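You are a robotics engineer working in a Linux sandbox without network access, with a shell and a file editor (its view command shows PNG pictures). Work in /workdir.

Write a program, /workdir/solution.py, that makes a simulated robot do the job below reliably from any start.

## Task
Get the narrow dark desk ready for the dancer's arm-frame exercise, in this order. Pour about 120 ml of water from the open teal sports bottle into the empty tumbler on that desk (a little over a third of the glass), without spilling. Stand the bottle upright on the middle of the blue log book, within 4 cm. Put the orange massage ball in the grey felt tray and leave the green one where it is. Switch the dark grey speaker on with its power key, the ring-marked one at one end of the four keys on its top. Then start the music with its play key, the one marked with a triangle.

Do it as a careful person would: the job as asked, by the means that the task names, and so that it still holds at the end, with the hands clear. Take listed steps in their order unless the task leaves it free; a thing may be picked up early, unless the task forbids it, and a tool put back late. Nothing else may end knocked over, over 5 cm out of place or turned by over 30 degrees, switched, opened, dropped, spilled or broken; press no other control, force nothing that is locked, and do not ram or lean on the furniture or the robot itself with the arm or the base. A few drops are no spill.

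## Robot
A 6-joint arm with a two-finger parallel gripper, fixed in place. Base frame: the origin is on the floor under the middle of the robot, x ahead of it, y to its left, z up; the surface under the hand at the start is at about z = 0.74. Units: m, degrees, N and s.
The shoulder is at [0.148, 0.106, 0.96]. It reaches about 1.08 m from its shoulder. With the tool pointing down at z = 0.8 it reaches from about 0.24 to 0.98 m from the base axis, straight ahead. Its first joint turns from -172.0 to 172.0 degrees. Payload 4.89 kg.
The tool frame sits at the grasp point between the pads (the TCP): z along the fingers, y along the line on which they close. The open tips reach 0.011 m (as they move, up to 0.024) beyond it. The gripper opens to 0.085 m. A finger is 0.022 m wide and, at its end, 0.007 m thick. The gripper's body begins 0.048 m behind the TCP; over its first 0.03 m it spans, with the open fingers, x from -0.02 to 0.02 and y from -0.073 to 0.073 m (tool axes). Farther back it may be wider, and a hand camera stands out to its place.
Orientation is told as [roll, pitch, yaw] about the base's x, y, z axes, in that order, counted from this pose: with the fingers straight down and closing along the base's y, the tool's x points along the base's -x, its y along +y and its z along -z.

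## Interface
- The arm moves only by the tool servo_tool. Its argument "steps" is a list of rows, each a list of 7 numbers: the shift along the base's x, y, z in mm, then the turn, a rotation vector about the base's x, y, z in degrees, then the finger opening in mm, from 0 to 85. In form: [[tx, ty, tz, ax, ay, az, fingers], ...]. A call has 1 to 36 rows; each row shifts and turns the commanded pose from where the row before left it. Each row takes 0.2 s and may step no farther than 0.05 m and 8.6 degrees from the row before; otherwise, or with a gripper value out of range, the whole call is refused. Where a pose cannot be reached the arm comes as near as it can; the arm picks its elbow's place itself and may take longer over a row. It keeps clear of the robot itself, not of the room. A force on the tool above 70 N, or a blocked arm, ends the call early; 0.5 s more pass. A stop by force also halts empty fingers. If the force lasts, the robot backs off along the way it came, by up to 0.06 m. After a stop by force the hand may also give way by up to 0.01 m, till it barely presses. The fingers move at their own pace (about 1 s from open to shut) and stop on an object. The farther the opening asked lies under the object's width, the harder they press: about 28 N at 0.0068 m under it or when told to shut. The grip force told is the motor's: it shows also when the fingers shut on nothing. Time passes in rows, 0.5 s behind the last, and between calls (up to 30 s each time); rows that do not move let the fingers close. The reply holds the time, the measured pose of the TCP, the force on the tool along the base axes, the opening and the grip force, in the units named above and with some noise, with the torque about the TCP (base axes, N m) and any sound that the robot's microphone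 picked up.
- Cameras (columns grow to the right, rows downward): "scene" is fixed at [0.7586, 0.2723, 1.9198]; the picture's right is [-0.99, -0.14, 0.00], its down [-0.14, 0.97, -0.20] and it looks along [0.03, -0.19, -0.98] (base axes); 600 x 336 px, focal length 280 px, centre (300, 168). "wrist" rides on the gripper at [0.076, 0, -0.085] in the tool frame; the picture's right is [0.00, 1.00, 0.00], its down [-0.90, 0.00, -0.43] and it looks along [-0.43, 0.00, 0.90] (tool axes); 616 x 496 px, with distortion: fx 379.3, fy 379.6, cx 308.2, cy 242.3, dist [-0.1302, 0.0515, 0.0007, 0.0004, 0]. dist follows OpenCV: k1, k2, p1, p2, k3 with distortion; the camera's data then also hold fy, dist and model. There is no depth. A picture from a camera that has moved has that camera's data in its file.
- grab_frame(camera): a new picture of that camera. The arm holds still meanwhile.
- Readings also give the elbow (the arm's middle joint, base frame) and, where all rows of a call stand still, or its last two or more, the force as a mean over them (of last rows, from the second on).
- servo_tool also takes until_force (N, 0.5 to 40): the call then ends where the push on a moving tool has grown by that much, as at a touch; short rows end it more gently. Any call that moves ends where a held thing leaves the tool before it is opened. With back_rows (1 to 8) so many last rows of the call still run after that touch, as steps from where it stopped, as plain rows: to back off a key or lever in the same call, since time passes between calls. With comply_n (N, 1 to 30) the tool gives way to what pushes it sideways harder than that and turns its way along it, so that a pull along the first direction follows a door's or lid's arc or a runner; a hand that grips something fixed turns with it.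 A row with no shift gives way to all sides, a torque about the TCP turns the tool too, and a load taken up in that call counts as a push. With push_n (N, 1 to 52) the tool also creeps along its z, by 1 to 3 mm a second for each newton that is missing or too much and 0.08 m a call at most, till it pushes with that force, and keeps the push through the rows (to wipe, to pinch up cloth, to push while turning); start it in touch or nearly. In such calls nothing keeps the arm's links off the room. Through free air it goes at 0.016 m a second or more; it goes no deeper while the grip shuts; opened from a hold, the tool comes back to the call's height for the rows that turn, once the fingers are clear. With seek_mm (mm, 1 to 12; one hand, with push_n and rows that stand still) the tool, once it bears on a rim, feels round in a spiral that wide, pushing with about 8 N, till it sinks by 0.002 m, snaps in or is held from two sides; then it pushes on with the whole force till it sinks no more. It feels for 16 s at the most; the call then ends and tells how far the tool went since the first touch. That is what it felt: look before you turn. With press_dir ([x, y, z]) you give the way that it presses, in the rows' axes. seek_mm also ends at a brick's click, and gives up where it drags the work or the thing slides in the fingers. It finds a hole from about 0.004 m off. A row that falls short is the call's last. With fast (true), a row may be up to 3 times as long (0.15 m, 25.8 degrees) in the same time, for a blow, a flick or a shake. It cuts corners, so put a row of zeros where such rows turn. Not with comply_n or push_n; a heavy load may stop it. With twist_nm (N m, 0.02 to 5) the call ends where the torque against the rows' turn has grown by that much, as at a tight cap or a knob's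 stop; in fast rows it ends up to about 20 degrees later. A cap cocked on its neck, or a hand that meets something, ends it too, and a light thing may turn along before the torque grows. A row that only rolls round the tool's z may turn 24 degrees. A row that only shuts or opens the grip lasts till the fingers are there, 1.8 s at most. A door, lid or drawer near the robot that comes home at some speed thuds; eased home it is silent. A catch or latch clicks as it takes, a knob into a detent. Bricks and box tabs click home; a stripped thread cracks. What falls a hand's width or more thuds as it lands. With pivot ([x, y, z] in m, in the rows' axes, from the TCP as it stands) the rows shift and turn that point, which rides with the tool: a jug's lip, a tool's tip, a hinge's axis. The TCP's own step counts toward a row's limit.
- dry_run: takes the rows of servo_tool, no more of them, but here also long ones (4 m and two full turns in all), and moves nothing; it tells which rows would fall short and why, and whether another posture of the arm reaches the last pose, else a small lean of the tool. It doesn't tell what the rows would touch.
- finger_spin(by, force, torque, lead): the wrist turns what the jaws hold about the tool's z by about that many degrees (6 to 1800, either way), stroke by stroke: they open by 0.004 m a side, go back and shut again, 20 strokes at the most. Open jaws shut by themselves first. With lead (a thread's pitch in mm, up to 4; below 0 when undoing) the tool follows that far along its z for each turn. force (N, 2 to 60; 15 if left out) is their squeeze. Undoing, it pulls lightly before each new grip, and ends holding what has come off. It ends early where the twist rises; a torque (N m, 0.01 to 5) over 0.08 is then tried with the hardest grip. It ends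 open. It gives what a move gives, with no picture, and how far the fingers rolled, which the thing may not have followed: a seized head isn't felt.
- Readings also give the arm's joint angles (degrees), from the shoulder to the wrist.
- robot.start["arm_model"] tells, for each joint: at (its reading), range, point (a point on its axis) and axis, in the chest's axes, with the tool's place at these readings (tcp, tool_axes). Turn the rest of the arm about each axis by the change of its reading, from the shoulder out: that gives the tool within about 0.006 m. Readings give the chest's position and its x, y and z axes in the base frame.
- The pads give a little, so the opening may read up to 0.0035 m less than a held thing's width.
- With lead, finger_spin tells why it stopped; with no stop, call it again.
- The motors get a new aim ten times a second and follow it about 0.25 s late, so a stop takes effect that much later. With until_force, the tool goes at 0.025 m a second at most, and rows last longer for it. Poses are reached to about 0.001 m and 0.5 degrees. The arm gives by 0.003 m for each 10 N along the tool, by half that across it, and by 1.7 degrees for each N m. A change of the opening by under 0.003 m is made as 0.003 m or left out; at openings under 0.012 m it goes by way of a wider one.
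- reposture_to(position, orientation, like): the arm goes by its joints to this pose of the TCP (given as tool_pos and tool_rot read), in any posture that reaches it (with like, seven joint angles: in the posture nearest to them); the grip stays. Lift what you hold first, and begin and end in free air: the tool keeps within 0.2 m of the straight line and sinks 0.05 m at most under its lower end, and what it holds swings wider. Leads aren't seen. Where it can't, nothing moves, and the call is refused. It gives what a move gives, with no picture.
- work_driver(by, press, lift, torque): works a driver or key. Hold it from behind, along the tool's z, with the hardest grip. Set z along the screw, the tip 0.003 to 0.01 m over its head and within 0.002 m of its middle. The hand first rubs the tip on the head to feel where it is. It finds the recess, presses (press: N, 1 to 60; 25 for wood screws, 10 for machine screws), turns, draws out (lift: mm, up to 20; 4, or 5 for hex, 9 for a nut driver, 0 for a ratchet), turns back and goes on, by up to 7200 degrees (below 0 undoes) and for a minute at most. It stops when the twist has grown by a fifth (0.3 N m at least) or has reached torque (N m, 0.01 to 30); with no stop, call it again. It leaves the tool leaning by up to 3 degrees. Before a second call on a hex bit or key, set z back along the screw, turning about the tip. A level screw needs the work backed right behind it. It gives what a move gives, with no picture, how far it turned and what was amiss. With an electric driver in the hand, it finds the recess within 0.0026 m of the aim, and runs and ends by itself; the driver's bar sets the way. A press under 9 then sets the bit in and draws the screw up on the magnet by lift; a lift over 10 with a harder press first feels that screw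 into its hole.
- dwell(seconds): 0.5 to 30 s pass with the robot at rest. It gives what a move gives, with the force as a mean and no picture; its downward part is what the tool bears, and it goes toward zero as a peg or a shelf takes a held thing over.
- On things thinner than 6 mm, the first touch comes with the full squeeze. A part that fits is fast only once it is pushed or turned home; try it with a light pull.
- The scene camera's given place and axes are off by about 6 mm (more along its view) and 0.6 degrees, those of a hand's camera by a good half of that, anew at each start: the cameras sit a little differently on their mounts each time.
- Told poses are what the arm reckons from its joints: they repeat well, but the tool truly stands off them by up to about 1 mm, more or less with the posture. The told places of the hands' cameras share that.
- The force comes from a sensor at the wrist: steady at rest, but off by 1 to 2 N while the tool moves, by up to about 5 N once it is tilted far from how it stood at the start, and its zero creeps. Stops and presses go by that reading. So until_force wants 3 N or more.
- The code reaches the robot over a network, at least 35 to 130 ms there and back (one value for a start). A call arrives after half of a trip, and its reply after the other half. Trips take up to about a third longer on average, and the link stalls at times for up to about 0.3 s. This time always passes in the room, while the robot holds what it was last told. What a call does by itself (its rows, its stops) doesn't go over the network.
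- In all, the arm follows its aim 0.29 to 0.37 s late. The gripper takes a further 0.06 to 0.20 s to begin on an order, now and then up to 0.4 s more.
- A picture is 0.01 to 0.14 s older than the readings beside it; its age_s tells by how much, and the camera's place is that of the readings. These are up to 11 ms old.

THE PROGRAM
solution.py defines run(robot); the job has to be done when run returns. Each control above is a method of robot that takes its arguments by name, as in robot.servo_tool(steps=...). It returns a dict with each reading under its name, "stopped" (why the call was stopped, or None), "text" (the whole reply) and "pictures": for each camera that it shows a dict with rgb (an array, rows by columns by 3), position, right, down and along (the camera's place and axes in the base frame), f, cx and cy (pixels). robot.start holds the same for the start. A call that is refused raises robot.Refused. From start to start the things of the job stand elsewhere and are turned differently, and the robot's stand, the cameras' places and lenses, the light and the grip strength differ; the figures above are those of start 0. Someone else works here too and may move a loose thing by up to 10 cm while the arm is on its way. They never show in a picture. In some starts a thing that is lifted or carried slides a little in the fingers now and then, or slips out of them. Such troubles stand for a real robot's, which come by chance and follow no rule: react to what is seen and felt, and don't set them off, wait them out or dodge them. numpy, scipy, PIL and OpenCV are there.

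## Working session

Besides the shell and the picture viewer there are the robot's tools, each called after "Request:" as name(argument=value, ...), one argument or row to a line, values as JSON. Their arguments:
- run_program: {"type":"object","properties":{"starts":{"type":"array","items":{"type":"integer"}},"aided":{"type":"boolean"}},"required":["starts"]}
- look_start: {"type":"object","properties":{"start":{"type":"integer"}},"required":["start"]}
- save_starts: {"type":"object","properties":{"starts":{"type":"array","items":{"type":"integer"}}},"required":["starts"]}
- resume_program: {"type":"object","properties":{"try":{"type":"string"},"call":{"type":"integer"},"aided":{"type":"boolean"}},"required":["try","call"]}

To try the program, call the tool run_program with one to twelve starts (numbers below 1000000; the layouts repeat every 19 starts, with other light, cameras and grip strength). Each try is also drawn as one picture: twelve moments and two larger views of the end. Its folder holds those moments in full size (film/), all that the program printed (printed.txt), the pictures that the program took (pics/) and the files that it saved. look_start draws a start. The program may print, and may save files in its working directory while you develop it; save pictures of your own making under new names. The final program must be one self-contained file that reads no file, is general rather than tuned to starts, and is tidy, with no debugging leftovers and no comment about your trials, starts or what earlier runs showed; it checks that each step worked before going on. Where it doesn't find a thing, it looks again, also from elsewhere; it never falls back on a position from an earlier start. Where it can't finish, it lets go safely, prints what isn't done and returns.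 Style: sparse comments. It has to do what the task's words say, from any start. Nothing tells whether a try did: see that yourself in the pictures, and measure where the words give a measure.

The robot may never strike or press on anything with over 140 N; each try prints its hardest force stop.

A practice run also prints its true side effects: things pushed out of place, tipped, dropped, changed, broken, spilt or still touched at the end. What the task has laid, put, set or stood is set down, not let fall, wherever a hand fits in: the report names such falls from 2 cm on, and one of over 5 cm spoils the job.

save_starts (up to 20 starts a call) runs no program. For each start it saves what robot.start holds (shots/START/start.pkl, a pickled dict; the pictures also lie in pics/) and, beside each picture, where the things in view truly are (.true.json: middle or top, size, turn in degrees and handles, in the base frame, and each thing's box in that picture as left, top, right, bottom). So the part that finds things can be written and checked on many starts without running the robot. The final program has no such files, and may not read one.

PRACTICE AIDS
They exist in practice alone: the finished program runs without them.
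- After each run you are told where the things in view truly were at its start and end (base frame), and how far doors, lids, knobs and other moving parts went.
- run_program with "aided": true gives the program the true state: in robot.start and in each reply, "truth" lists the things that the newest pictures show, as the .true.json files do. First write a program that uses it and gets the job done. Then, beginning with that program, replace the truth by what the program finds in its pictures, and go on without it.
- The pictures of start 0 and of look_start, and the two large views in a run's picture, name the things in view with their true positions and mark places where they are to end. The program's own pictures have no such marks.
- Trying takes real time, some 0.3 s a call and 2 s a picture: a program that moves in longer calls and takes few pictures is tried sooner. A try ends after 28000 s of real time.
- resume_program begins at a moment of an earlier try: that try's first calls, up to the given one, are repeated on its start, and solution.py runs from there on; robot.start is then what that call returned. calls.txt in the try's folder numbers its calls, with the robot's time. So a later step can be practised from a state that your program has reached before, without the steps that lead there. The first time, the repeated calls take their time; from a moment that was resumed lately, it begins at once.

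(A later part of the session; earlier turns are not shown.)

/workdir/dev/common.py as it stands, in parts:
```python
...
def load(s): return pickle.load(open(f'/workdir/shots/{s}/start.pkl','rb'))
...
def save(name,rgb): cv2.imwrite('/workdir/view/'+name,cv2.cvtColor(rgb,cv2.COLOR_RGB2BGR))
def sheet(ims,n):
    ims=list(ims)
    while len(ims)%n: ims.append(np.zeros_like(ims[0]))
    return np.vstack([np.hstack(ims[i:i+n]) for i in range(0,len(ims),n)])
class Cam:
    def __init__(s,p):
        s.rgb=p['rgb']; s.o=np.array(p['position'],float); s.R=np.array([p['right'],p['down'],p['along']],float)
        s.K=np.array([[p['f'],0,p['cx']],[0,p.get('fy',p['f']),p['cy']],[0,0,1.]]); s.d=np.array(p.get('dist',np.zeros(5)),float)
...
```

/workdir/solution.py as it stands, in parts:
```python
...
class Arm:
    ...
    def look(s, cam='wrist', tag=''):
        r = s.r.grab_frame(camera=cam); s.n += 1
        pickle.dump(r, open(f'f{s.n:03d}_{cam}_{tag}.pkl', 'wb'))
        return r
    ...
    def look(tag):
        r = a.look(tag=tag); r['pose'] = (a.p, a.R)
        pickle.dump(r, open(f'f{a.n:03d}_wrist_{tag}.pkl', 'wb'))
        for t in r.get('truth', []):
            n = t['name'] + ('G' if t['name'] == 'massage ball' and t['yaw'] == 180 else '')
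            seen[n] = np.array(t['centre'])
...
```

```bash
cd /workdir
mkdir -p dev/parts; cd dev/parts; cat > 10_head.py <<'E'
"""Pour water, stand the bottle on the log book, put the orange ball away, start the speaker."""
import warnings

import cv2
import numpy as np
from scipy.ndimage import map_coordinates
from scipy.optimize import least_squares
from scipy.spatial.transform import Rotation

X, Y, Z = np.eye(3)
DOWN = np.diag([-1.0, 1.0, -1.0])

# Sizes of the things, in metres. Profiles are (height, radius).
DESK = 0.74
BOTTLE = np.array([(0, .035), (.156, .035), (.188, .0208), (.208, .0208)])
BOTTLE_INSIDE = np.array([(.003, .0335), (.156, .0335), (.188, .0195), (.208, .0195)])
GLASS = np.array([(0, .034), (.092, .0395)])
GLASS_INSIDE = np.array([(.009, .0315), (.092, .0373)])
BALL_R = 0.0315
BOOK = (0.21, 0.148, 0.012)
TRAY = (0.15, 0.15, 0.03)
SPEAKER = (0.19, 0.085, 0.119)
KEY_TOP, KEY_PITCH = DESK + 0.121, 0.044


class Retry(Exception):
    """The step has to begin again with a fresh look."""


class GiveUp(Exception):
    """The step cannot be done."""


def unit(v):
    return v / np.linalg.norm(v, axis=-1, keepdims=True)


def turn(axis, degrees):
    return Rotation.from_rotvec(np.radians(degrees) * np.asarray(axis, float)).as_matrix()


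def at(xy, z):
    return np.array([xy[0], xy[1], z])


def apart(a, b):
    return float(np.hypot(a[0] - b[0], a[1] - b[1]))


def pointing_down(yaw):
    return turn(Z, yaw) @ DOWN


def level(heading, dip=0.0):
    """Fingers pointing along the heading, camera on top."""
    return turn(Z, heading) @ turn(Y, dip) @ np.array([Z, -Y, X]).T


E
cat > 20_view.py <<'E'
# ---------------------------------------------------------------- pictures

class View:
    """A picture with its camera's place and axes (rows: right, down, along)."""

    def __init__(self, picture, origin, axes):
        self.picture, self.origin, self.axes = picture, origin, axes
        self.rgb = cv2.GaussianBlur(np.asarray(picture["rgb"], np.float32), (0, 0), 0.8)
        self.lens = np.array([[picture["f"], 0, picture["cx"]],
                              [0, picture.get("fy", picture["f"]), picture["cy"]], [0, 0, 1.0]])
        self.dist = np.array(picture.get("dist", np.zeros(5)), float)
        self.clear = np.ones(self.rgb.shape[:2], np.uint8)

    def project(self, points, shift=np.zeros(6)):
        """Pixels of points; shift moves and turns the camera in its own axes."""
        c = (np.asarray(points) - self.origin) @ self.axes.T - shift[:3]
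        c = c @ Rotation.from_rotvec(shift[3:]).as_matrix().T
        x, y = np.moveaxis(c[..., :2] / np.maximum(c[..., 2:], 1e-4), -1, 0)
        r = np.minimum(x * x + y * y, 3.0)
        k1, k2, p1, p2, k3 = self.dist
        k = 1 + r * (k1 + r * (k2 + r * k3))
        xy = np.stack([x * k + 2 * p1 * x * y + p2 * (r + 2 * x * x),
                       y * k + p1 * (r + 2 * y * y) + 2 * p2 * x * y], -1)
        return xy * self.lens.diagonal()[:2] + self.lens[:2, 2]

    def rays(self, pixels):
        xy = cv2.undistortPointsIter(np.asarray(pixels, float).reshape(-1, 1, 2), self.lens, self.dist,
                                     None, None, (cv2.TERM_CRITERIA_COUNT, 20, 0)).reshape(-1, 2)
        return unit(np.c_[xy, np.ones(len(xy))] @ self.axes)

    def on_plane(self, pixels, z):
        d = self.rays(pixels)
        return self.origin + d * ((z - self.origin[2]) / np.minimum(d[:, 2:], -1e-6))

    def sees(self, points):
        return sample(self.clear, self.project(points), 0) > 0

    def colour(self, name):
        """Mask of the pixels that have the named thing's colour."""
        hue, saturation, value = cv2.split(cv2.cvtColor(self.rgb, cv2.COLOR_RGB2HSV))
        low, high, least, bright = {"bottle": (148, 200, .3, 22), "green ball": (85, 147, .3, 45),
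                                    "orange ball": (8, 40, .66, 85), "book": (208, 258, .26, 35)}[name]
        mask = (hue > low) & (hue < high) & (saturation > least) & (value > bright)
        return cv2.morphologyEx(mask.astype(np.uint8), cv2.MORPH_OPEN, np.ones((3, 3)))

    def hide_hand(self, position, axes, opening):
        for side in (-1, 1):
            inner = opening / 2 - 0.002
            for box in (((-.013, .013), (inner, inner + .014), (-.03, .013 + (.085 - opening) * .17)),
                        ((-.02, .02), (inner, inner + .035), (-.05, -.025)),
                        ((-.02, .021), (0, .085), (-.06, -.044))):
                corners = np.array(np.meshgrid(*box)).reshape(3, -1).T * [1, side, 1]
                hull = cv2.convexHull(self.project(position + corners @ axes.T).astype(np.int32))
                cv2.fillConvexPoly(self.clear, hull, 0)


def sample(image, pixels, order=1):
    return map_coordinates(image, [pixels[..., 1], pixels[..., 0]], order=order)


def calibrate(picture, position, axes, images):
    """The hand camera's place and axes in the tool frame, from the light strips on the open pads."""
    view = View(picture, (np.array(picture["position"]) - position) @ axes,
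                np.array([picture["right"], picture["down"], picture["along"]]) @ axes)
    top, low, inner, outer, root, tip = .01076, .0083, .0442, .0494, -.0273, .0084
    points, ahead, light = [], [], []
    for s in (-1, 1):
        for a, b, side, n in (((top, inner, root + .002), (top, inner, tip - .002), Y, 12),
                              ((top, outer, root + .002), (top, outer, root + .022), -Y, 10),
                              ((low, inner + .001, root), (low, outer - .001, root), X, 5),
                              ((top, inner + .001, tip), (top, outer - .001, tip), -Z, 4)):
            line = np.linspace(a, b, n)
            points.append(line * [1, s, 1])
            ahead.append((line + 1e-4 * unit(line[1] - line[0])) * [1, s, 1])
            light.append((line + 1e-4 * side) * [1, s, 1])
    points, ahead, light = map(np.concatenate, (points, ahead, light))
    pixels = view.project(points)
    normal = unit(view.project(ahead) - pixels)[:, ::-1] * [-1, 1]
    normal *= np.sign(((view.project(light) - pixels) * normal).sum(1))[:, None]
    grey = np.log(np.median([np.mean(image, 2) for image in images], 0) + 8)

    def contrast(image, where, width):
        return sample(image, where + width * normal) - sample(image, where - width * normal)

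    steps = np.arange(-0.018, 0.0181, 0.0012)
    shifts = np.array(np.meshgrid(steps[3:-3], steps[3:-3], steps)).reshape(3, -1).T
    where = view.project(points - (shifts @ view.axes)[:, None])
    score = np.clip(contrast(cv2.GaussianBlur(grey, (0, 0), 2.5), where, 2), -.2, .2).mean(1)
    shift = np.r_[shifts[score.argmax()], 0, 0, 0]
    grey = cv2.GaussianBlur(grey, (0, 0), 1)
    for reach in (8, 5, 2.5):
        where = view.project(points, shift) + np.arange(-reach, reach, .25)[:, None, None] * normal
        strength = contrast(grey, where, 0.7)
        edge, found = where[strength.argmax(0), np.arange(len(points))], strength.max(0) > 0.04

        def misfit(x):
            off = ((view.project(points, x) - edge) * normal).sum(1)
            return np.r_[off[found] / 0.5, x[:3] / 0.005, x[3:] / 0.006]
        fit = least_squares(misfit, shift, loss="soft_l1", x_scale=0.001)
        shift = fit.x
    good = np.sum(np.abs(fit.fun[:-6]) < 2) > 0.6 * len(points)
    return (view.origin + shift[:3] @ view.axes, Rotation.from_rotvec(shift[3:]).as_matrix() @ view.axes), good


class Chart:
    """Views redrawn from straight above, on a level plane; rows run along x, columns along y."""

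    def __init__(self, views, low, high, z, cell):
        self.low, self.cell = np.array(low, float), cell
        gx, gy = np.meshgrid(*[np.arange(a, b, cell) for a, b in zip(low, high)], indexing="ij")
        self.points = np.dstack([gx, gy, np.full_like(gx, z)])
        self.views = views
        self.maps = [v.project(self.points).astype(np.float32) for v in views]
        self.seen = [cv2.erode(cv2.remap(v.clear, m, None, cv2.INTER_NEAREST), np.ones((5, 5))).astype(np.float32)
                     for v, m in zip(views, self.maps)]
        self.count = np.sum(self.seen, 0)

    def warp(self, images):
        return [cv2.remap(np.float32(image), m, None, cv2.INTER_LINEAR) for image, m in zip(images, self.maps)]

    def mean(self, layers):
        return sum(a * s for a, s in zip(layers, self.seen)) / np.maximum(self.count, 1)

    def edges(self, knee):
        """Edge strength and direction, as the cosine and sine of twice the angle."""
        cosine, sine = [], []
        for image in self.warp([np.log(v.rgb + 10) for v in self.views]):
            gx, gy = cv2.Sobel(image, -1, 0, 1) / 8, cv2.Sobel(image, -1, 1, 0) / 8
            total = (gx * gx + gy * gy).mean(2) + knee ** 2
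            cosine.append((gx * gx - gy * gy).mean(2) / total)
            sine.append((2 * gx * gy).mean(2) / total)
        return self.mean(cosine), self.mean(sine)

    def distance(self, size, corner, yaw=0.0, margin=0.02):
        """Signed distance to a rounded rectangle, as a kernel."""
        n = int((np.hypot(*size[:2]) / 2 + margin) / self.cell)
        grid = np.dstack(np.mgrid[-n:n + 1, -n:n + 1]) * self.cell @ turn(Z, yaw)[:2, :2]
        q = np.abs(grid) - np.array(size[:2]) / 2 + corner
        return (np.linalg.norm(np.maximum(q, 0), axis=2) + np.minimum(q.max(2), 0) - corner).astype(np.float32)

    def outline(self, edges, distance):
        """How well the edges follow a shape's outline, for each place of the shape."""
        gx, gy = np.gradient(distance / self.cell)
        band = np.exp(-0.5 * (distance / max(self.cell, 0.001)) ** 2)
        return smear(edges[0], band * (gx * gx - gy * gy), band) + smear(edges[1], band * 2 * gx * gy, band)

    def peak(self, score):
        i, j = np.unravel_index(np.argmax(score), score.shape)
        return self.points[i, j, :2], float(score[i, j])

    def near(self, xy, radius):
        return np.linalg.norm(self.points[..., :2] - xy[:2], axis=2) < radius


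def smear(image, kernel, weight=None):
    total = np.sum(kernel if weight is None else weight)
    return cv2.filter2D(np.float32(image), -1, np.float32(kernel / total), borderType=cv2.BORDER_CONSTANT)


E
cd ..; cat > build.sh <<'E'
#!/bin/bash
cd /workdir/dev; cat parts/*.py > sol.py; if [ -n "$1" ]; then cat sol.py $1 > ../solution.py; else cp sol.py ../solution.py; fi
E
chmod +x build.sh; cat > data.py <<'E'
import glob,pickle,numpy as np,cv2,os
os.system('cat /workdir/dev/parts/*.py > /workdir/dev/sol.py')
from sol import *
from common import load,save,sheet
def rpy(r): return Rotation.from_euler('xyz',r,degrees=True).as_matrix()@DOWN
def dataset(s,run='005'):
    d=load(s); fs=sorted(glob.glob(f'/workdir/runs/{run}_start{s}/f*wrist*.pkl')); rs=[pickle.load(open(f,'rb')) for f in fs]
    (o,A),good=calibrate(d['pictures']['wrist'],np.array(d['tool_pos']),rpy(d['tool_rot']),[d['pictures']['wrist']['rgb']]+[r['pictures']['wrist']['rgb'] for r in rs[:3]])
    assert good
    V={}; T={}
    for f,r in zip(fs,rs):
        p,R=r['pose']; v=View(r['pictures']['wrist'],p+R@o,A@R.T); v.hide_hand(p,R,.0853); V.setdefault(f.split('_')[-1][:-4],[]).append(v)
        for t in r['truth']: T[t['name']+('G' if t['name']=='massage ball' and t['yaw']==180 else '')]=t
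    return V,T
E
cat > t.py <<'E'
from data import *
V,T=dataset(5)
ims=[]
for k in ('survey','book','bottle','tumbler','tray','ball','key'):
    for v in V[k]: ims.append((v.picture['rgb']*(0.6+0.4*v.clear[...,None])+60*(1-v.clear[...,None])*[0,0,1]).astype(np.uint8))
save('a.png',sheet(ims,3))
E
python3 t.py
```

```text
(no output)
```

View /workdir/view/a.png

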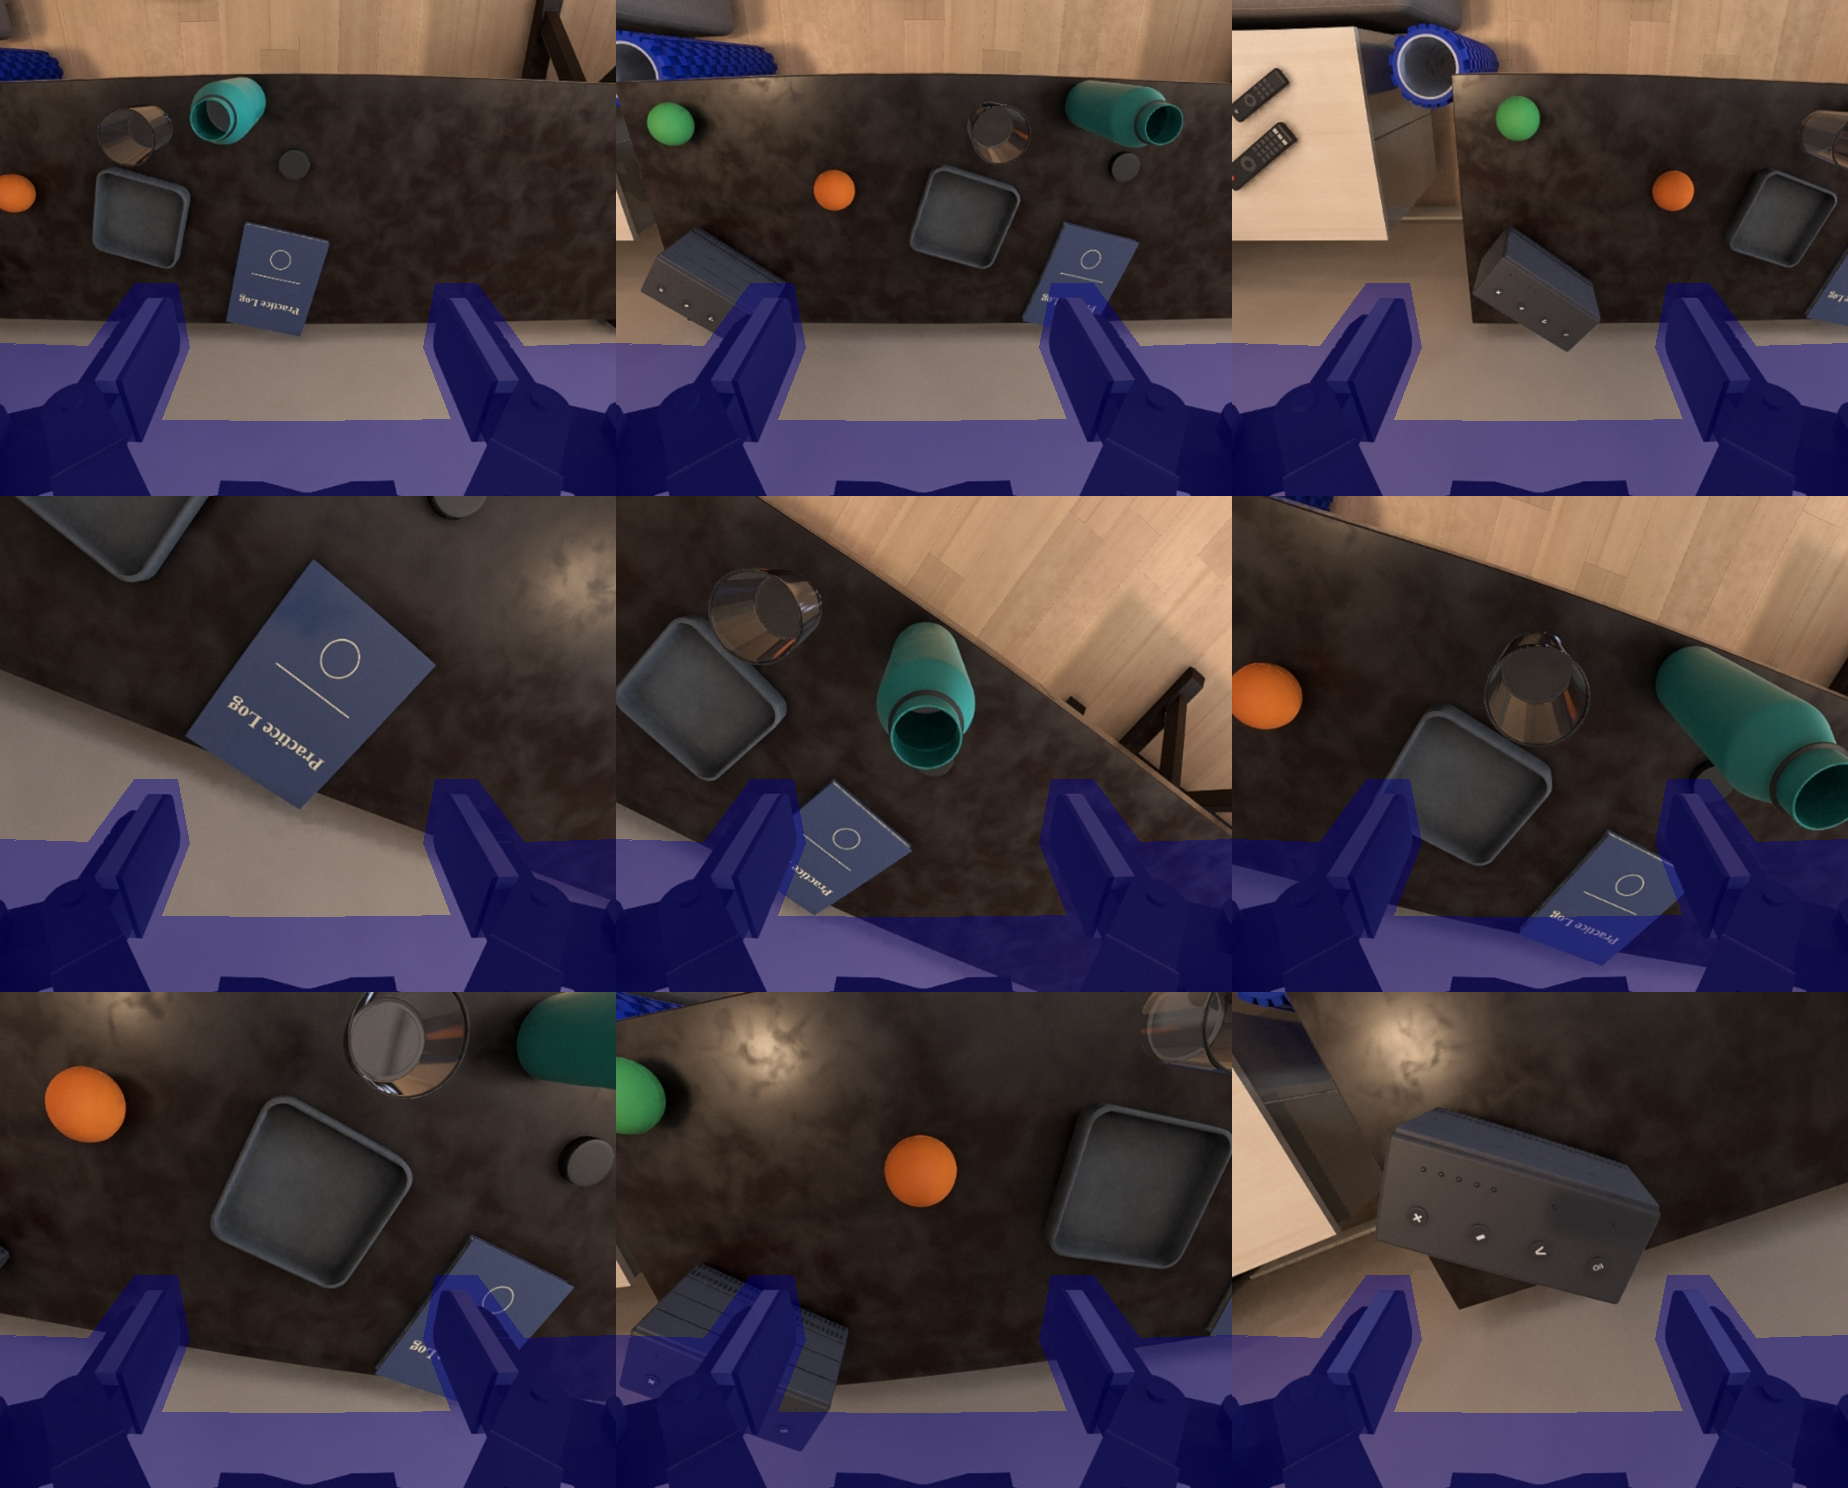

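```bash
cd /workdir/dev; python3 - <<'E'
s=open('parts/20_view.py').read()
old=s[s.index("        for side in (-1, 1):\n            inner = opening"):s.index("def sample(")]
new='''        inner, tip = opening / 2 - 0.001, 0.011 + (0.085 - opening) * 0.25
        pad = [(x, inner + y, z) for x in (-.012, .012) for y in (0, .012) for z in (tip - .04, tip)]
        link = [(x, y, z) for x in (-.018, .018)
                for y, z in ((inner + .004, tip - .036), (inner + .026, tip - .033), (.075, -.04), (.02, -.06))]
        palm = [(x, y, -.048) for x in (-.02, .014) for y in (0, .04)]
        for side in (-1, 1):
            for part in (pad, link, palm):
                pixels = self.project(position + (np.array(part) * [1, side, 1]) @ axes.T)
                cv2.fillConvexPoly(self.clear, cv2.convexHull(pixels.astype(np.int32)), 0)

    def hide(self, profile, foot, axes=np.eye(3), margin=0.002):
        """Mark the part of the picture that a round thing covers."""
        for band in zip(profile, profile[1:]):
            rings = np.concatenate([circle(r + margin, h) for h, r in band]) @ axes.T + foot
            if ((rings - self.origin) @ self.axes[2]).min() > 0.01:
                cv2.fillConvexPoly(self.clear, cv2.convexHull(self.project(rings).astype(np.int32)), 0)


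def circle(radius, height, n=36):
    angle = np.linspace(0, 2 * np.pi, n, endpoint=False)
    return np.c_[radius * np.cos(angle), radius * np.sin(angle), np.full(n, height)]


'''
open('parts/20_view.py','w').write(s.replace(old,new))
E
cat > parts/30_find.py <<'E'
# ---------------------------------------------------------------- finding things

WORKSPACE = (0.30, -0.68), (1.12, 0.80)


def window(guess, reach):
    return WORKSPACE if guess is None else (guess[:2] - reach, guess[:2] + reach)


def find_desk(views):
    """The desk top's near and far edge, each as x = a * y + b, and its right end."""
    chart = Chart(views, *WORKSPACE, DESK, 0.004)
    grey = chart.mean(chart.warp([np.log(v.rgb.mean(2) + 8) for v in views]))
    xs, ys, seen = chart.points[:, 0, 0], chart.points[0, :, 1], chart.count > 0
    step = np.where(seen[4:] & seen[:-4], grey[4:] - grey[:-4], 0)
    columns = np.flatnonzero(np.abs(ys - 0.1) < 0.35)
    lines = []
    for sign in (-1, 1):
        options = []
        for slope in np.arange(-0.2, 0.201, 0.01):
            rows = np.arange(len(step))[:, None] + np.round(slope * ys[columns] / chart.cell).astype(int)
            total = np.clip(sign * step[np.clip(rows, 0, len(step) - 1), columns], -0.5, 1.2).mean(1)
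            options.append((total.max(), slope, xs[total.argmax() + 2]))
        lines.append(max(options))
    (contrast0, *near), (contrast1, *far) = lines
    if min(contrast0, contrast1) < 0.15 or far[1] - near[1] < 0.25:
        return None
    return np.array(near), np.array(far)


def on_desk(desk, xy, margin=0.0):
    x, y = xy[..., 0], xy[..., 1]
    return (x > np.polyval(desk[0], y) + margin) & (x < np.polyval(desk[1], y) - margin)


def blobs(view, name, least):
    """For each patch of that colour: its pixels and the rays through its free outline."""
    count, labels, stats, _ = cv2.connectedComponentsWithStats(
        cv2.morphologyEx(view.colour(name), cv2.MORPH_CLOSE, np.ones((5, 5))))
    free = cv2.erode(view.clear, np.ones((5, 5)), borderValue=0)
    for k in np.argsort(-stats[1:, cv2.CC_STAT_AREA])[:4] + 1:
        if stats[k, cv2.CC_STAT_AREA] >= least:
            patch = (labels == k).astype(np.uint8)
            outline = max(cv2.findContours(patch, cv2.RETR_EXTERNAL, cv2.CHAIN_APPROX_NONE)[0], key=len)[:, 0]
            outline = outline[free[outline[:, 1], outline[:, 0]] > 0]
            if len(outline) >= 30:
                yield patch, view.rays(outline[::1 + len(outline) // 160])


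def find_ball(views, name, desk):
    """The middle of the ball, from the cone of rays that touch it."""
    found = []
    for view in views:
        for _, rays in blobs(view, name, 150):
            def misfit(c):
                return np.linalg.norm(np.cross(rays, c - view.origin), axis=1) - BALL_R
            axis = unit(rays.mean(0))
            first = view.origin + axis * BALL_R / np.median(np.linalg.norm(np.cross(rays, axis), axis=1))
            fit = least_squares(misfit, first, loss="cauchy", f_scale=0.001)
            sight = fit.x - view.origin
            centre = view.origin + sight * (DESK + BALL_R - view.origin[2]) / sight[2]
            share, distance = np.mean(np.abs(fit.fun) < 0.002), np.linalg.norm(sight)
            if share > 0.5 and np.linalg.norm(centre - fit.x) < 0.17 * distance and on_desk(desk, centre, -0.01):
                found.append((share * len(rays) ** 0.5 / distance / (2 - axis @ view.axes[2]) ** 6, centre))
    return max(found, key=lambda f: f[0])[1][:2] if found else None


def bottle_gap(origin, rays, foot, axes):
    """How far each ray passes from the bottle's surface; negative where it goes through."""
    o, d = (origin - foot) @ axes, rays @ axes
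    nearest = (at((0, 0), BOTTLE[-1, 0] / 2) - o) @ d.T
    p = o + d[:, None] * (nearest[:, None] + np.linspace(-0.11, 0.11, 148))[..., None]
    side = np.hypot(p[..., 0], p[..., 1]) - np.interp(p[..., 2], *BOTTLE.T)
    return np.maximum(side, np.maximum(-p[..., 2], p[..., 2] - BOTTLE[-1, 0])).min(1)


def find_bottle(views, desk, base=DESK):
    """Where the bottle stands upright, from its outline."""
    outlines, starts = [], []
    for view in views:
        for patch, rays in list(blobs(view, "bottle", 500))[:1]:
            outlines.append((view.origin, rays))
            middle = unit(rays.mean(0))
            for height in (0.05, 0.11, 0.17):
                starts.append(view.on_plane(np.argwhere(patch).mean(0)[::-1], base + height)[0, :2])
            starts += [(view.origin + middle * distance)[:2] for distance in (0.1, 0.2)]
    if not outlines:
        return None

    def misfit(xy):
        return np.concatenate([bottle_gap(o, rays, at(xy, base), np.eye(3)) for o, rays in outlines])
    starts = sorted(starts, key=lambda xy: np.minimum(np.abs(misfit(xy)), 0.03).mean())[:3]
    fits = [least_squares(misfit, xy, loss="cauchy", f_scale=0.004, diff_step=1e-3) for xy in starts]
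    fit = least_squares(misfit, min(fits, key=lambda f: f.cost).x, loss="cauchy", f_scale=0.001, diff_step=5e-4)
    return fit.x if np.mean(np.abs(fit.fun) < 0.003) > 0.6 and on_desk(desk, fit.x) else None


def find_box(views, desk, size, corner, tint, guess=None, reach=0.24):
    """Middle, yaw and score of a flat-topped box, from the outline of its top and its tint."""
    chart = Chart(views, *window(guess, reach), DESK + size[2], 0.003 if guess is None else 0.002)
    edges, like = chart.edges(0.04), chart.mean(chart.warp([tint(v) for v in views]))
    allowed = on_desk(desk, chart.points)
    options = []
    for yaw in np.arange(0, 90 if size[0] == size[1] else 180, 4.0):
        distance = chart.distance(size, corner, yaw)
        score = chart.outline(edges, distance) + smear(like, distance < 0) \
            - 0.5 * smear(like, (distance > 0.004) & (distance < 0.02))
        xy, best = chart.peak(np.where(allowed, score, -1))
        options.append((best, np.r_[xy, yaw]))
    return max(options, key=lambda o: o[0])


def blueness(view):
    return np.log((view.rgb[..., 2] + 6) / (view.rgb[..., 0] + 6))


def greyish(view):
    """High on the cool grey of felt and plastic, low on the warm desk and on the book."""
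    blue = blueness(view)
    warm = np.median(blue[view.clear > 0])
    return np.clip((blue - warm - 0.08) / 0.12, 0, 1) * (blue - warm < 0.75)


def find_glass(views, desk, guess=None, reach=0.17):
    """The tumbler's middle and a score, from its rim and its two flanks."""
    top, radius = GLASS[-1]
    chart = Chart(views, *window(guess, reach), DESK + top, 0.002 if guess is None else 0.001)
    score = chart.outline(chart.edges(0.03 if guess is None else 0.02),
                          chart.distance((2 * radius - 0.002,) * 2, radius - 0.001, margin=0))
    return chart.peak(np.where(on_desk(desk, chart.points), score, -1)), score, chart


E
cat > t.py <<'E'
from data import *
import time
np.set_printoptions(precision=1,suppress=True,linewidth=200)
for s in range(10):
    V,T=dataset(s); S=V['survey']; t=time.time()
    desk=find_desk(S); e=lambda xy,n: None if xy is None else (xy[:2]-T[n]['centre'][:2])*1000
    print(s,'desk %.2f %.3f %.2f %.3f'%(*desk[0],*desk[1]),'orange',e(find_ball(S,'orange ball',desk),'massage ball'),e(find_ball(V['ball'],'orange ball',desk),'massage ball'),'green',e(find_ball(S,'green ball',desk),'massage ballG'),'bottle',e(find_bottle(S,desk),'sports bottle'),e(find_bottle(V['bottle'],desk),'sports bottle'),'%.1fs'%(time.time()-t))
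    out=[]
    for n,k,size,c,tint in (('practice log book','book',BOOK,0.002,lambda v:v.colour('book')),('felt tray','tray',TRAY,0.02,greyish),('portable speaker','key',SPEAKER,0.005,greyish)):
        sc,p=find_box(S,desk,size,c,tint); s2,p2=find_box(V[k],desk,size,c,tint,np.array(T[n]['centre']))
        out.append(f"{k} {sc:.2f} {e(p,n)} {(p[2]-T[n]['yaw']+45)%90-45:.0f} / {s2:.2f} {e(p2,n)}")
    (p,sc),m,ch=find_glass(S,desk); (p2,s2),m2,ch2=find_glass(V['tumbler'],desk,np.array(T['tumbler']['centre']))
    G=np.array(T['tumbler']['centre'])
    print('   ',*out,f"glass {sc:.2f} (2nd {m[~ch.near(G,.02)&on_desk(desk,ch.points)].max():.2f}) {e(p,'tumbler')} / {s2:.2f} ({m2[~ch2.near(G,.02)].max():.2f}) {e(p2,'tumbler')}",'%.1fs'%(time.time()-t))
E
python3 t.py
```

```text
0 desk -0.01 0.516 0.00 0.968 orange [0.8 0. ] [-0.1 -0.6] green [ 0.4 -0. ] bottle [ 0.1 -0.1] [ 0.5 -0.1] 0.3s
    book 0.95 [ 0. -1.] 0 / 0.90 [ 0. -2.] tray 1.59 [-5.  0.] -1 / 1.46 [0. 0.] key 1.29 [-3.  2.] 0 / 0.78 [-2.  0.] glass 0.62 (2nd 0.33) [0. 0.] / 0.65 (0.34) [-1. -2.] 5.4s
1 desk -0.01 0.468 0.00 0.920 orange [ 0.1 -0.5] [ 0.2 -0.4] green [0.1 0.1] bottle [ 0.8 -0.2] [0.9 0.4] 0.2s
    book 1.45 [ 1. -2.] 0 / 1.37 [0. 0.] tray 1.69 [-3.  0.] 2 / 1.46 [0. 0.] key 0.99 [-4.  1.] 0 / 0.73 [-2.  0.] glass 0.57 (2nd 0.37) [ 1. -1.] / 0.69 (0.37) [-1. -1.] 4.6s
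2 desk 0.01 0.412 0.00 0.868 orange [ 0.8 -2. ] [-0.1 -1.2] green [ 0.  -0.5] bottle [0.7 0.4] [0.8 0.7] 0.3s
    book 1.59 [0. 0.] 1 / 1.49 [0. 0.] tray 1.75 [-2. -2.] 0 / 1.76 [0. 0.] key 0.92 [-59.  52.] 0 / 0.82 [0. 0.] glass 0.79 (2nd 0.79) [ -29. -452.] / 0.64 (0.27) [-1. -1.] 5.0s
3 desk -0.01 0.468 0.01 0.920 orange [ 0.2 -0.4] [ 0.2 -0.6] green [ 0.2 -0.4] bottle [1.  1.2] [1.2 0.1] 0.3s
    book 1.59 [-2.  0.] 2 / 1.57 [0. 0.] tray 1.58 [-2. -2.] 2 / 1.51 [0. 0.] key 1.04 [-4.  1.] 0 / 0.76 [-16.  12.] glass 0.57 (2nd 0.39) [ 0. -1.] / 0.64 (0.32) [ 0. -2.] 4.2s
4 desk 0.00 0.460 0.00 0.920 orange [-0.7  0.6] [-0.4  0.5] green [-0.1  2.1] bottle [-0.5  1.5] [0. 1.] 0.2s
    book 1.63 [-4.  1.] -1 / 1.61 [-2.  0.] tray 1.65 [-4.  2.] -2 / 1.54 [-2.  0.] key 1.03 [-4.  4.] 0 / 0.80 [-2.  2.] glass 0.74 (2nd 0.74) [ -97. -430.] / 0.66 (0.32) [-1. -1.] 4.1s
5 desk 0.00 0.460 0.00 0.916 orange [-0.8  0. ] [-0.2  0.4] green [-0.3  1. ] bottle [-0.2  0.6] [0.4 0.5] 0.2s
    book 1.59 [-2. -2.] -2 / 1.58 [-2.  0.] tray 1.77 [-3.  0.] -1 / 1.83 [-2.  0.] key 1.15 [-4.  2.] 0 / 0.89 [0. 2.] glass 0.78 (2nd 0.78) [ -81. -595.] / 0.68 (0.36) [-1. -1.] 4.2s
6 desk 0.02 0.464 0.00 0.920 orange [0.9 1.7] [0.2 0.4] green [0.3 1.1] bottle [0.5 2. ] [0.1 1. ] 0.2s
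    book 1.65 [-1.  3.] 1 / 1.69 [0. 0.] tray 1.75 [0. 1.] 0 / 1.74 [-2.  0.] key 1.15 [-1.  3.] 0 / 0.84 [0. 2.] glass 0.95 (2nd 0.95) [-264. -666.] / 0.67 (0.52) [-1. -1.] 4.1s
7 desk -0.01 0.468 0.00 0.920 orange [-0.1 -0.1] [ 0.1 -0.3] green [0.4 0.5] bottle [-0.1  0.1] [0.8 0.4] 0.2s
    book 1.24 [-1. -2.] -1 / 1.24 [0. 0.] tray 1.67 [-5.  0.] 1 / 1.37 [-2.  0.] key 1.08 [-1.  2.] 0 / 0.76 [-16.  14.] glass 0.60 (2nd 0.32) [0. 0.] / 0.69 (0.35) [ 0. -2.] 4.1s
8 desk 0.01 0.412 -0.01 0.868 orange [-2.   0.3] [-1.6  0.1] green [-1.6  0.2] bottle [-1.2  0.9] [-0.6  0.5] 0.2s
    book 1.65 [-4. -1.] 1 / 1.64 [-2.  0.] tray 1.75 [-4.  0.] 0 / 1.69 [-2.  0.] key 0.96 [-5.  2.] 0 / 0.75 [-2.  2.] glass 0.87 (2nd 0.87) [-319. -640.] / 0.73 (0.35) [-2.  0.] 4.1s
9 desk -0.01 0.516 0.00 0.968 orange [ 0.6 -0.7] [ 0.2 -0.6] green [ 0.5 -0.8] bottle [-0.   0.8] [0.5 0.3] 0.2s
    book 1.51 [-2. -1.] 0 / 1.71 [0. 0.] tray 1.66 [-3.  0.] 2 / 1.46 [-2.  0.] key 1.21 [-3.  1.] 0 / 0.78 [0. 2.] glass 0.62 (2nd 0.35) [1. 0.] / 0.69 (0.31) [ 0. -2.] 4.2s
```

```bash
cd /workdir/dev; python3 - <<'E'
s=open('parts/30_find.py').read()
s=s[:s.index("def find_glass(")]
s+='''def find_glass(views, desk, guess=None, reach=0.17):
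    """The tumbler's middle and a score, from the circles of its rim and of its floor."""
    cell, knee = (0.002, 0.03) if guess is None else (0.001, 0.02)
    score = 0
    for (height, radius), weight in ((GLASS[-1] - (0, 0.001), 1.0), (GLASS_INSIDE[0], 0.5)):
        chart = Chart(views, *window(guess, reach), DESK + height, cell)
        ring = chart.distance((2 * radius, 2 * radius), radius, margin=0)
        score = score + weight * chart.outline(chart.edges(knee), ring)
        if weight == 1.0:
            vivid = [np.ptp(v.rgb, axis=2) > 0.55 * v.rgb.max(2) + 8 for v in views]
            score -= smear(chart.mean(chart.warp(vivid)), ring < 0.006)
    xy, best = chart.peak(np.where(on_desk(desk, chart.points, 0.01), score, -1))
    return best, xy


def find_keys(views, desk, guess=None, reach=0.22):
    """The middles of four evenly spaced light marks in a row, at the height of the speaker's top."""
    chart = Chart(views, *window(guess, reach), KEY_TOP, 0.001)
    grey = chart.mean(chart.warp([v.rgb.mean(2) for v in views]))
    ground = cv2.GaussianBlur(grey, (0, 0), 7) + 8
    spot = (cv2.GaussianBlur(grey, (0, 0), 2.5) + 8) / ground - 1
    inside = cv2.erode(np.uint8(chart.count > 0), np.ones((9, 9))) > 0
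    peaks = (spot == cv2.dilate(spot, np.ones((13, 13)))) & (spot > 0.04) & inside & on_desk(desk, chart.points)
    order = np.argsort(-spot[peaks])[:200]
    places, strength = chart.points[peaks][order, :2], spot[peaks][order]
    gaps = np.linalg.norm(places[:, None] - places, axis=2)
    rough = cv2.GaussianBlur(np.abs(spot), (0, 0), 2)
    rows = []
    for i, j in np.argwhere(np.triu(np.abs(gaps - 3 * KEY_PITCH) < 0.006)):
        off = np.linalg.norm(np.linspace(places[i], places[j], 4)[:, None] - places, axis=2)
        if off.min(1).max() < 0.005:
            between = (np.linspace(places[i], places[j], 7)[1::2] - chart.low) / chart.cell
            marks = off.argmin(1)
            rows.append((strength[marks].min() - sample(rough, between[:, ::-1]).max(), places[marks]))
    score, marks = max(rows, key=lambda r: r[0], default=(0, None))
    if score < 0.025:
        return None
    return marks.mean(0) + np.outer(np.arange(4) - 1.5, unit(marks[3] - marks[0])) * KEY_PITCH


def mark_shape(view, xy):
    """Of the mark on a key: how much of its hull it fills, how long it is, and whether it has a ring."""
    chart = Chart([view], xy - 0.008, xy + 0.008, KEY_TOP, 0.0002)
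    grey = chart.warp([np.mean(view.picture["rgb"], 2)])[0]
    mark = grey > (np.median(grey) + np.percentile(grey, 99)) / 2
    points = np.argwhere(mark).astype(np.float32)
    if len(points) < 20:
        return 0.0, 1.0
    spread = np.sqrt(np.linalg.eigvalsh(np.cov(points.T)))
    return len(points) / max(cv2.contourArea(cv2.convexHull(points)), 1), spread[1] / max(spread[0], 0.5)


'''
open('parts/30_find.py','w').write(s)
E
cat > t.py <<'E'
from data import *
import time
np.set_printoptions(precision=1,suppress=True,linewidth=200)
ims=[]
for s in range(10):
    V,T=dataset(s); S=V['survey']; t=time.time()
    desk=find_desk(S); e=lambda xy,n: None if xy is None else (xy[:2]-T[n]['centre'][:2])*1000
    G=np.array(T['tumbler']['centre'])
    sc,p=find_glass(S,desk); s2,p2=find_glass(V['tumbler'],desk,G); s3,_=find_glass(V['ball']+V['key'],desk,G*0+[.7,-.25,0],.12)
    k=find_keys(S,desk); k2=find_keys(V['key'],desk,k.mean(0))
    f=lambda k:k[np.argsort(-k[:,1])]
    k=f(k);k2=f(k2)
    print(s,f"glass {sc:.2f} {e(p,'tumbler')} / {s2:.2f} {e(p2,'tumbler')} none {s3:.2f}",'keys',e(k[0],'speaker power key'),e(k2[0],'speaker power key'),e(k2[1],'speaker play key'),' '.join('%.2f/%.2f'%mark_shape(V['key'][0],q) for q in k2),'%.1fs'%(time.time()-t))
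    ims.append(np.vstack([Chart(V['key'],q-.008,q+.00799,KEY_TOP,.0002).warp([V['key'][0].picture['rgb']])[0] for q in k2]).astype(np.uint8))
save('a.png',np.hstack(ims))
E
python3 t.py
```

```text
0 glass 0.80 [0. 0.] / 0.85 [-1. -1.] none 0.31 keys [1.3 0.1] [0.5 0.3] [ 0.7 -0.6] 0.83/1.84 0.73/1.05 1.11/2.21 0.74/1.04 1.1s
1 glass 0.74 [ 1. -1.] / 0.82 [-1.  0.] none 0.23 keys [ 0.6 -1.2] [ 0.6 -1.2] [ 0.5 -0.9] 0.94/1.87 0.81/1.04 1.08/2.00 0.83/1.07 1.1s
2 glass 0.91 [ 1. -2.] / 0.79 [-1. -1.] none 0.25 keys [ 1.6 -0.2] [ 1.8 -0.1] [ 1.6 -0.7] 0.88/1.84 0.74/1.05 1.07/2.07 0.76/1.04 1.0s
3 glass 0.75 [ 0. -1.] / 0.83 [ 0. -2.] none 0.21 keys [1.  0.1] [ 0.7 -0.9] [ 0.9 -0.8] 0.94/1.82 0.79/1.01 1.03/2.07 0.80/1.06 1.1s
4 glass 0.77 [-1.  0.] / 0.85 [-1. -1.] none 0.22 keys [-0.2  1.1] [-0.   0.6] [0.2 0.7] 0.72/1.92 0.71/1.02 1.05/2.20 0.68/1.03 1.0s
5 glass 0.77 [-1.  1.] / 0.88 [-1.  0.] none 0.25 keys [-0.4  0.1] [0.6 0.1] [0.5 0.4] 0.85/1.81 0.74/1.02 1.08/1.99 0.77/1.04 1.0s
6 glass 0.82 [0. 2.] / 0.92 [-1. -1.] none 0.42 keys [1.6 2.1] [0.5 1.3] [0.7 0.4] 0.81/1.79 0.70/1.01 1.11/2.20 0.73/1.09 1.0s
7 glass 0.78 [0. 0.] / 0.93 [-1. -1.] none 0.31 keys [0.8 0.8] [1.1 0.6] [ 1.  -0.1] 0.96/1.87 0.81/1.05 1.08/2.01 0.83/1.03 1.1s
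8 glass 0.97 [-319. -640.] / 0.99 [-2. -1.] none 0.44 keys [-1.   1.3] [-0.3  1.3] [-0.1  1.4] 0.94/1.88 0.79/1.04 1.05/2.06 0.80/1.03 1.1s
9 glass 0.80 [-1.  0.] / 0.90 [ 0. -2.] none 0.26 keys [1.8 0.1] [1.  0.6] [ 1.2 -0.3] 0.84/1.79 0.73/1.05 1.05/2.20 0.72/1.02 1.2s
```

View /workdir/view/a.png

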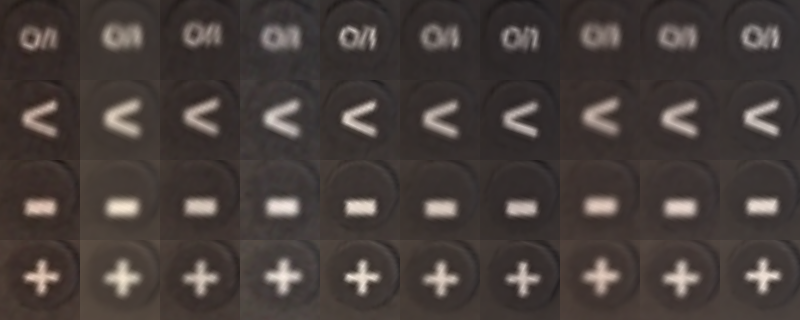

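```bash
cd /workdir/dev; sed -i 's/score -= smear(chart.mean(chart.warp(vivid)), ring < 0.006)/score -= 1.5 * smear(chart.mean(chart.warp(vivid)), ring < 0.016)/; s/ring = chart.distance((2 \* radius, 2 \* radius), radius, margin=0)/ring = chart.distance((2 * radius, 2 * radius), radius)/' parts/30_find.py; python3 t.py | cut -c1-62; cat > t2.py <<'E'
from data import *
ims=[]
for s in (0,2,6,9,12,4):
    p=load(s)['pictures']['scene']; v=View(p,np.array(p['position']),np.array([p['right'],p['down'],p['along']]))
    c=Chart([v],(-.45,-.5),(.45,.5),0.7975,.002); im=np.clip(c.warp([p['rgb']])[0]*1.5,0,255).astype(np.uint8)
    for x in np.arange(-.4,.41,.1):
        for y in np.arange(-.4,.41,.1): cv2.circle(im,(int((y+.5)/.002),int((x+.45)/.002)),2,(0,255,0) if abs(x)+abs(y)>.01 else (255,0,0),-1)
    ims.append(im)
save('a.png',sheet(ims,3))
E
python3 t2.py
```

```text
0 glass 0.80 [0. 0.] / 0.85 [-1. -1.] none 0.31 keys [1.3 0.1]
1 glass 0.74 [ 1. -1.] / 0.82 [-1.  0.] none 0.23 keys [ 0.6 -
2 glass 0.91 [ 1. -2.] / 0.79 [-1. -1.] none 0.25 keys [ 1.6 -
3 glass 0.75 [ 0. -1.] / 0.83 [ 0. -2.] none 0.21 keys [1.  0.
4 glass 0.77 [-1.  0.] / 0.85 [-1. -1.] none 0.22 keys [-0.2  
5 glass 0.77 [-1.  1.] / 0.88 [-1.  0.] none 0.25 keys [-0.4  
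6 glass 0.82 [0. 2.] / 0.92 [-1. -1.] none 0.42 keys [1.6 2.1]
7 glass 0.78 [0. 0.] / 0.92 [-1. -1.] none 0.31 keys [0.8 0.8]
8 glass 0.86 [-319. -640.] / 0.99 [-2. -1.] none 0.44 keys [-1
9 glass 0.80 [-1.  0.] / 0.90 [ 0. -2.] none 0.26 keys [1.8 0.
```

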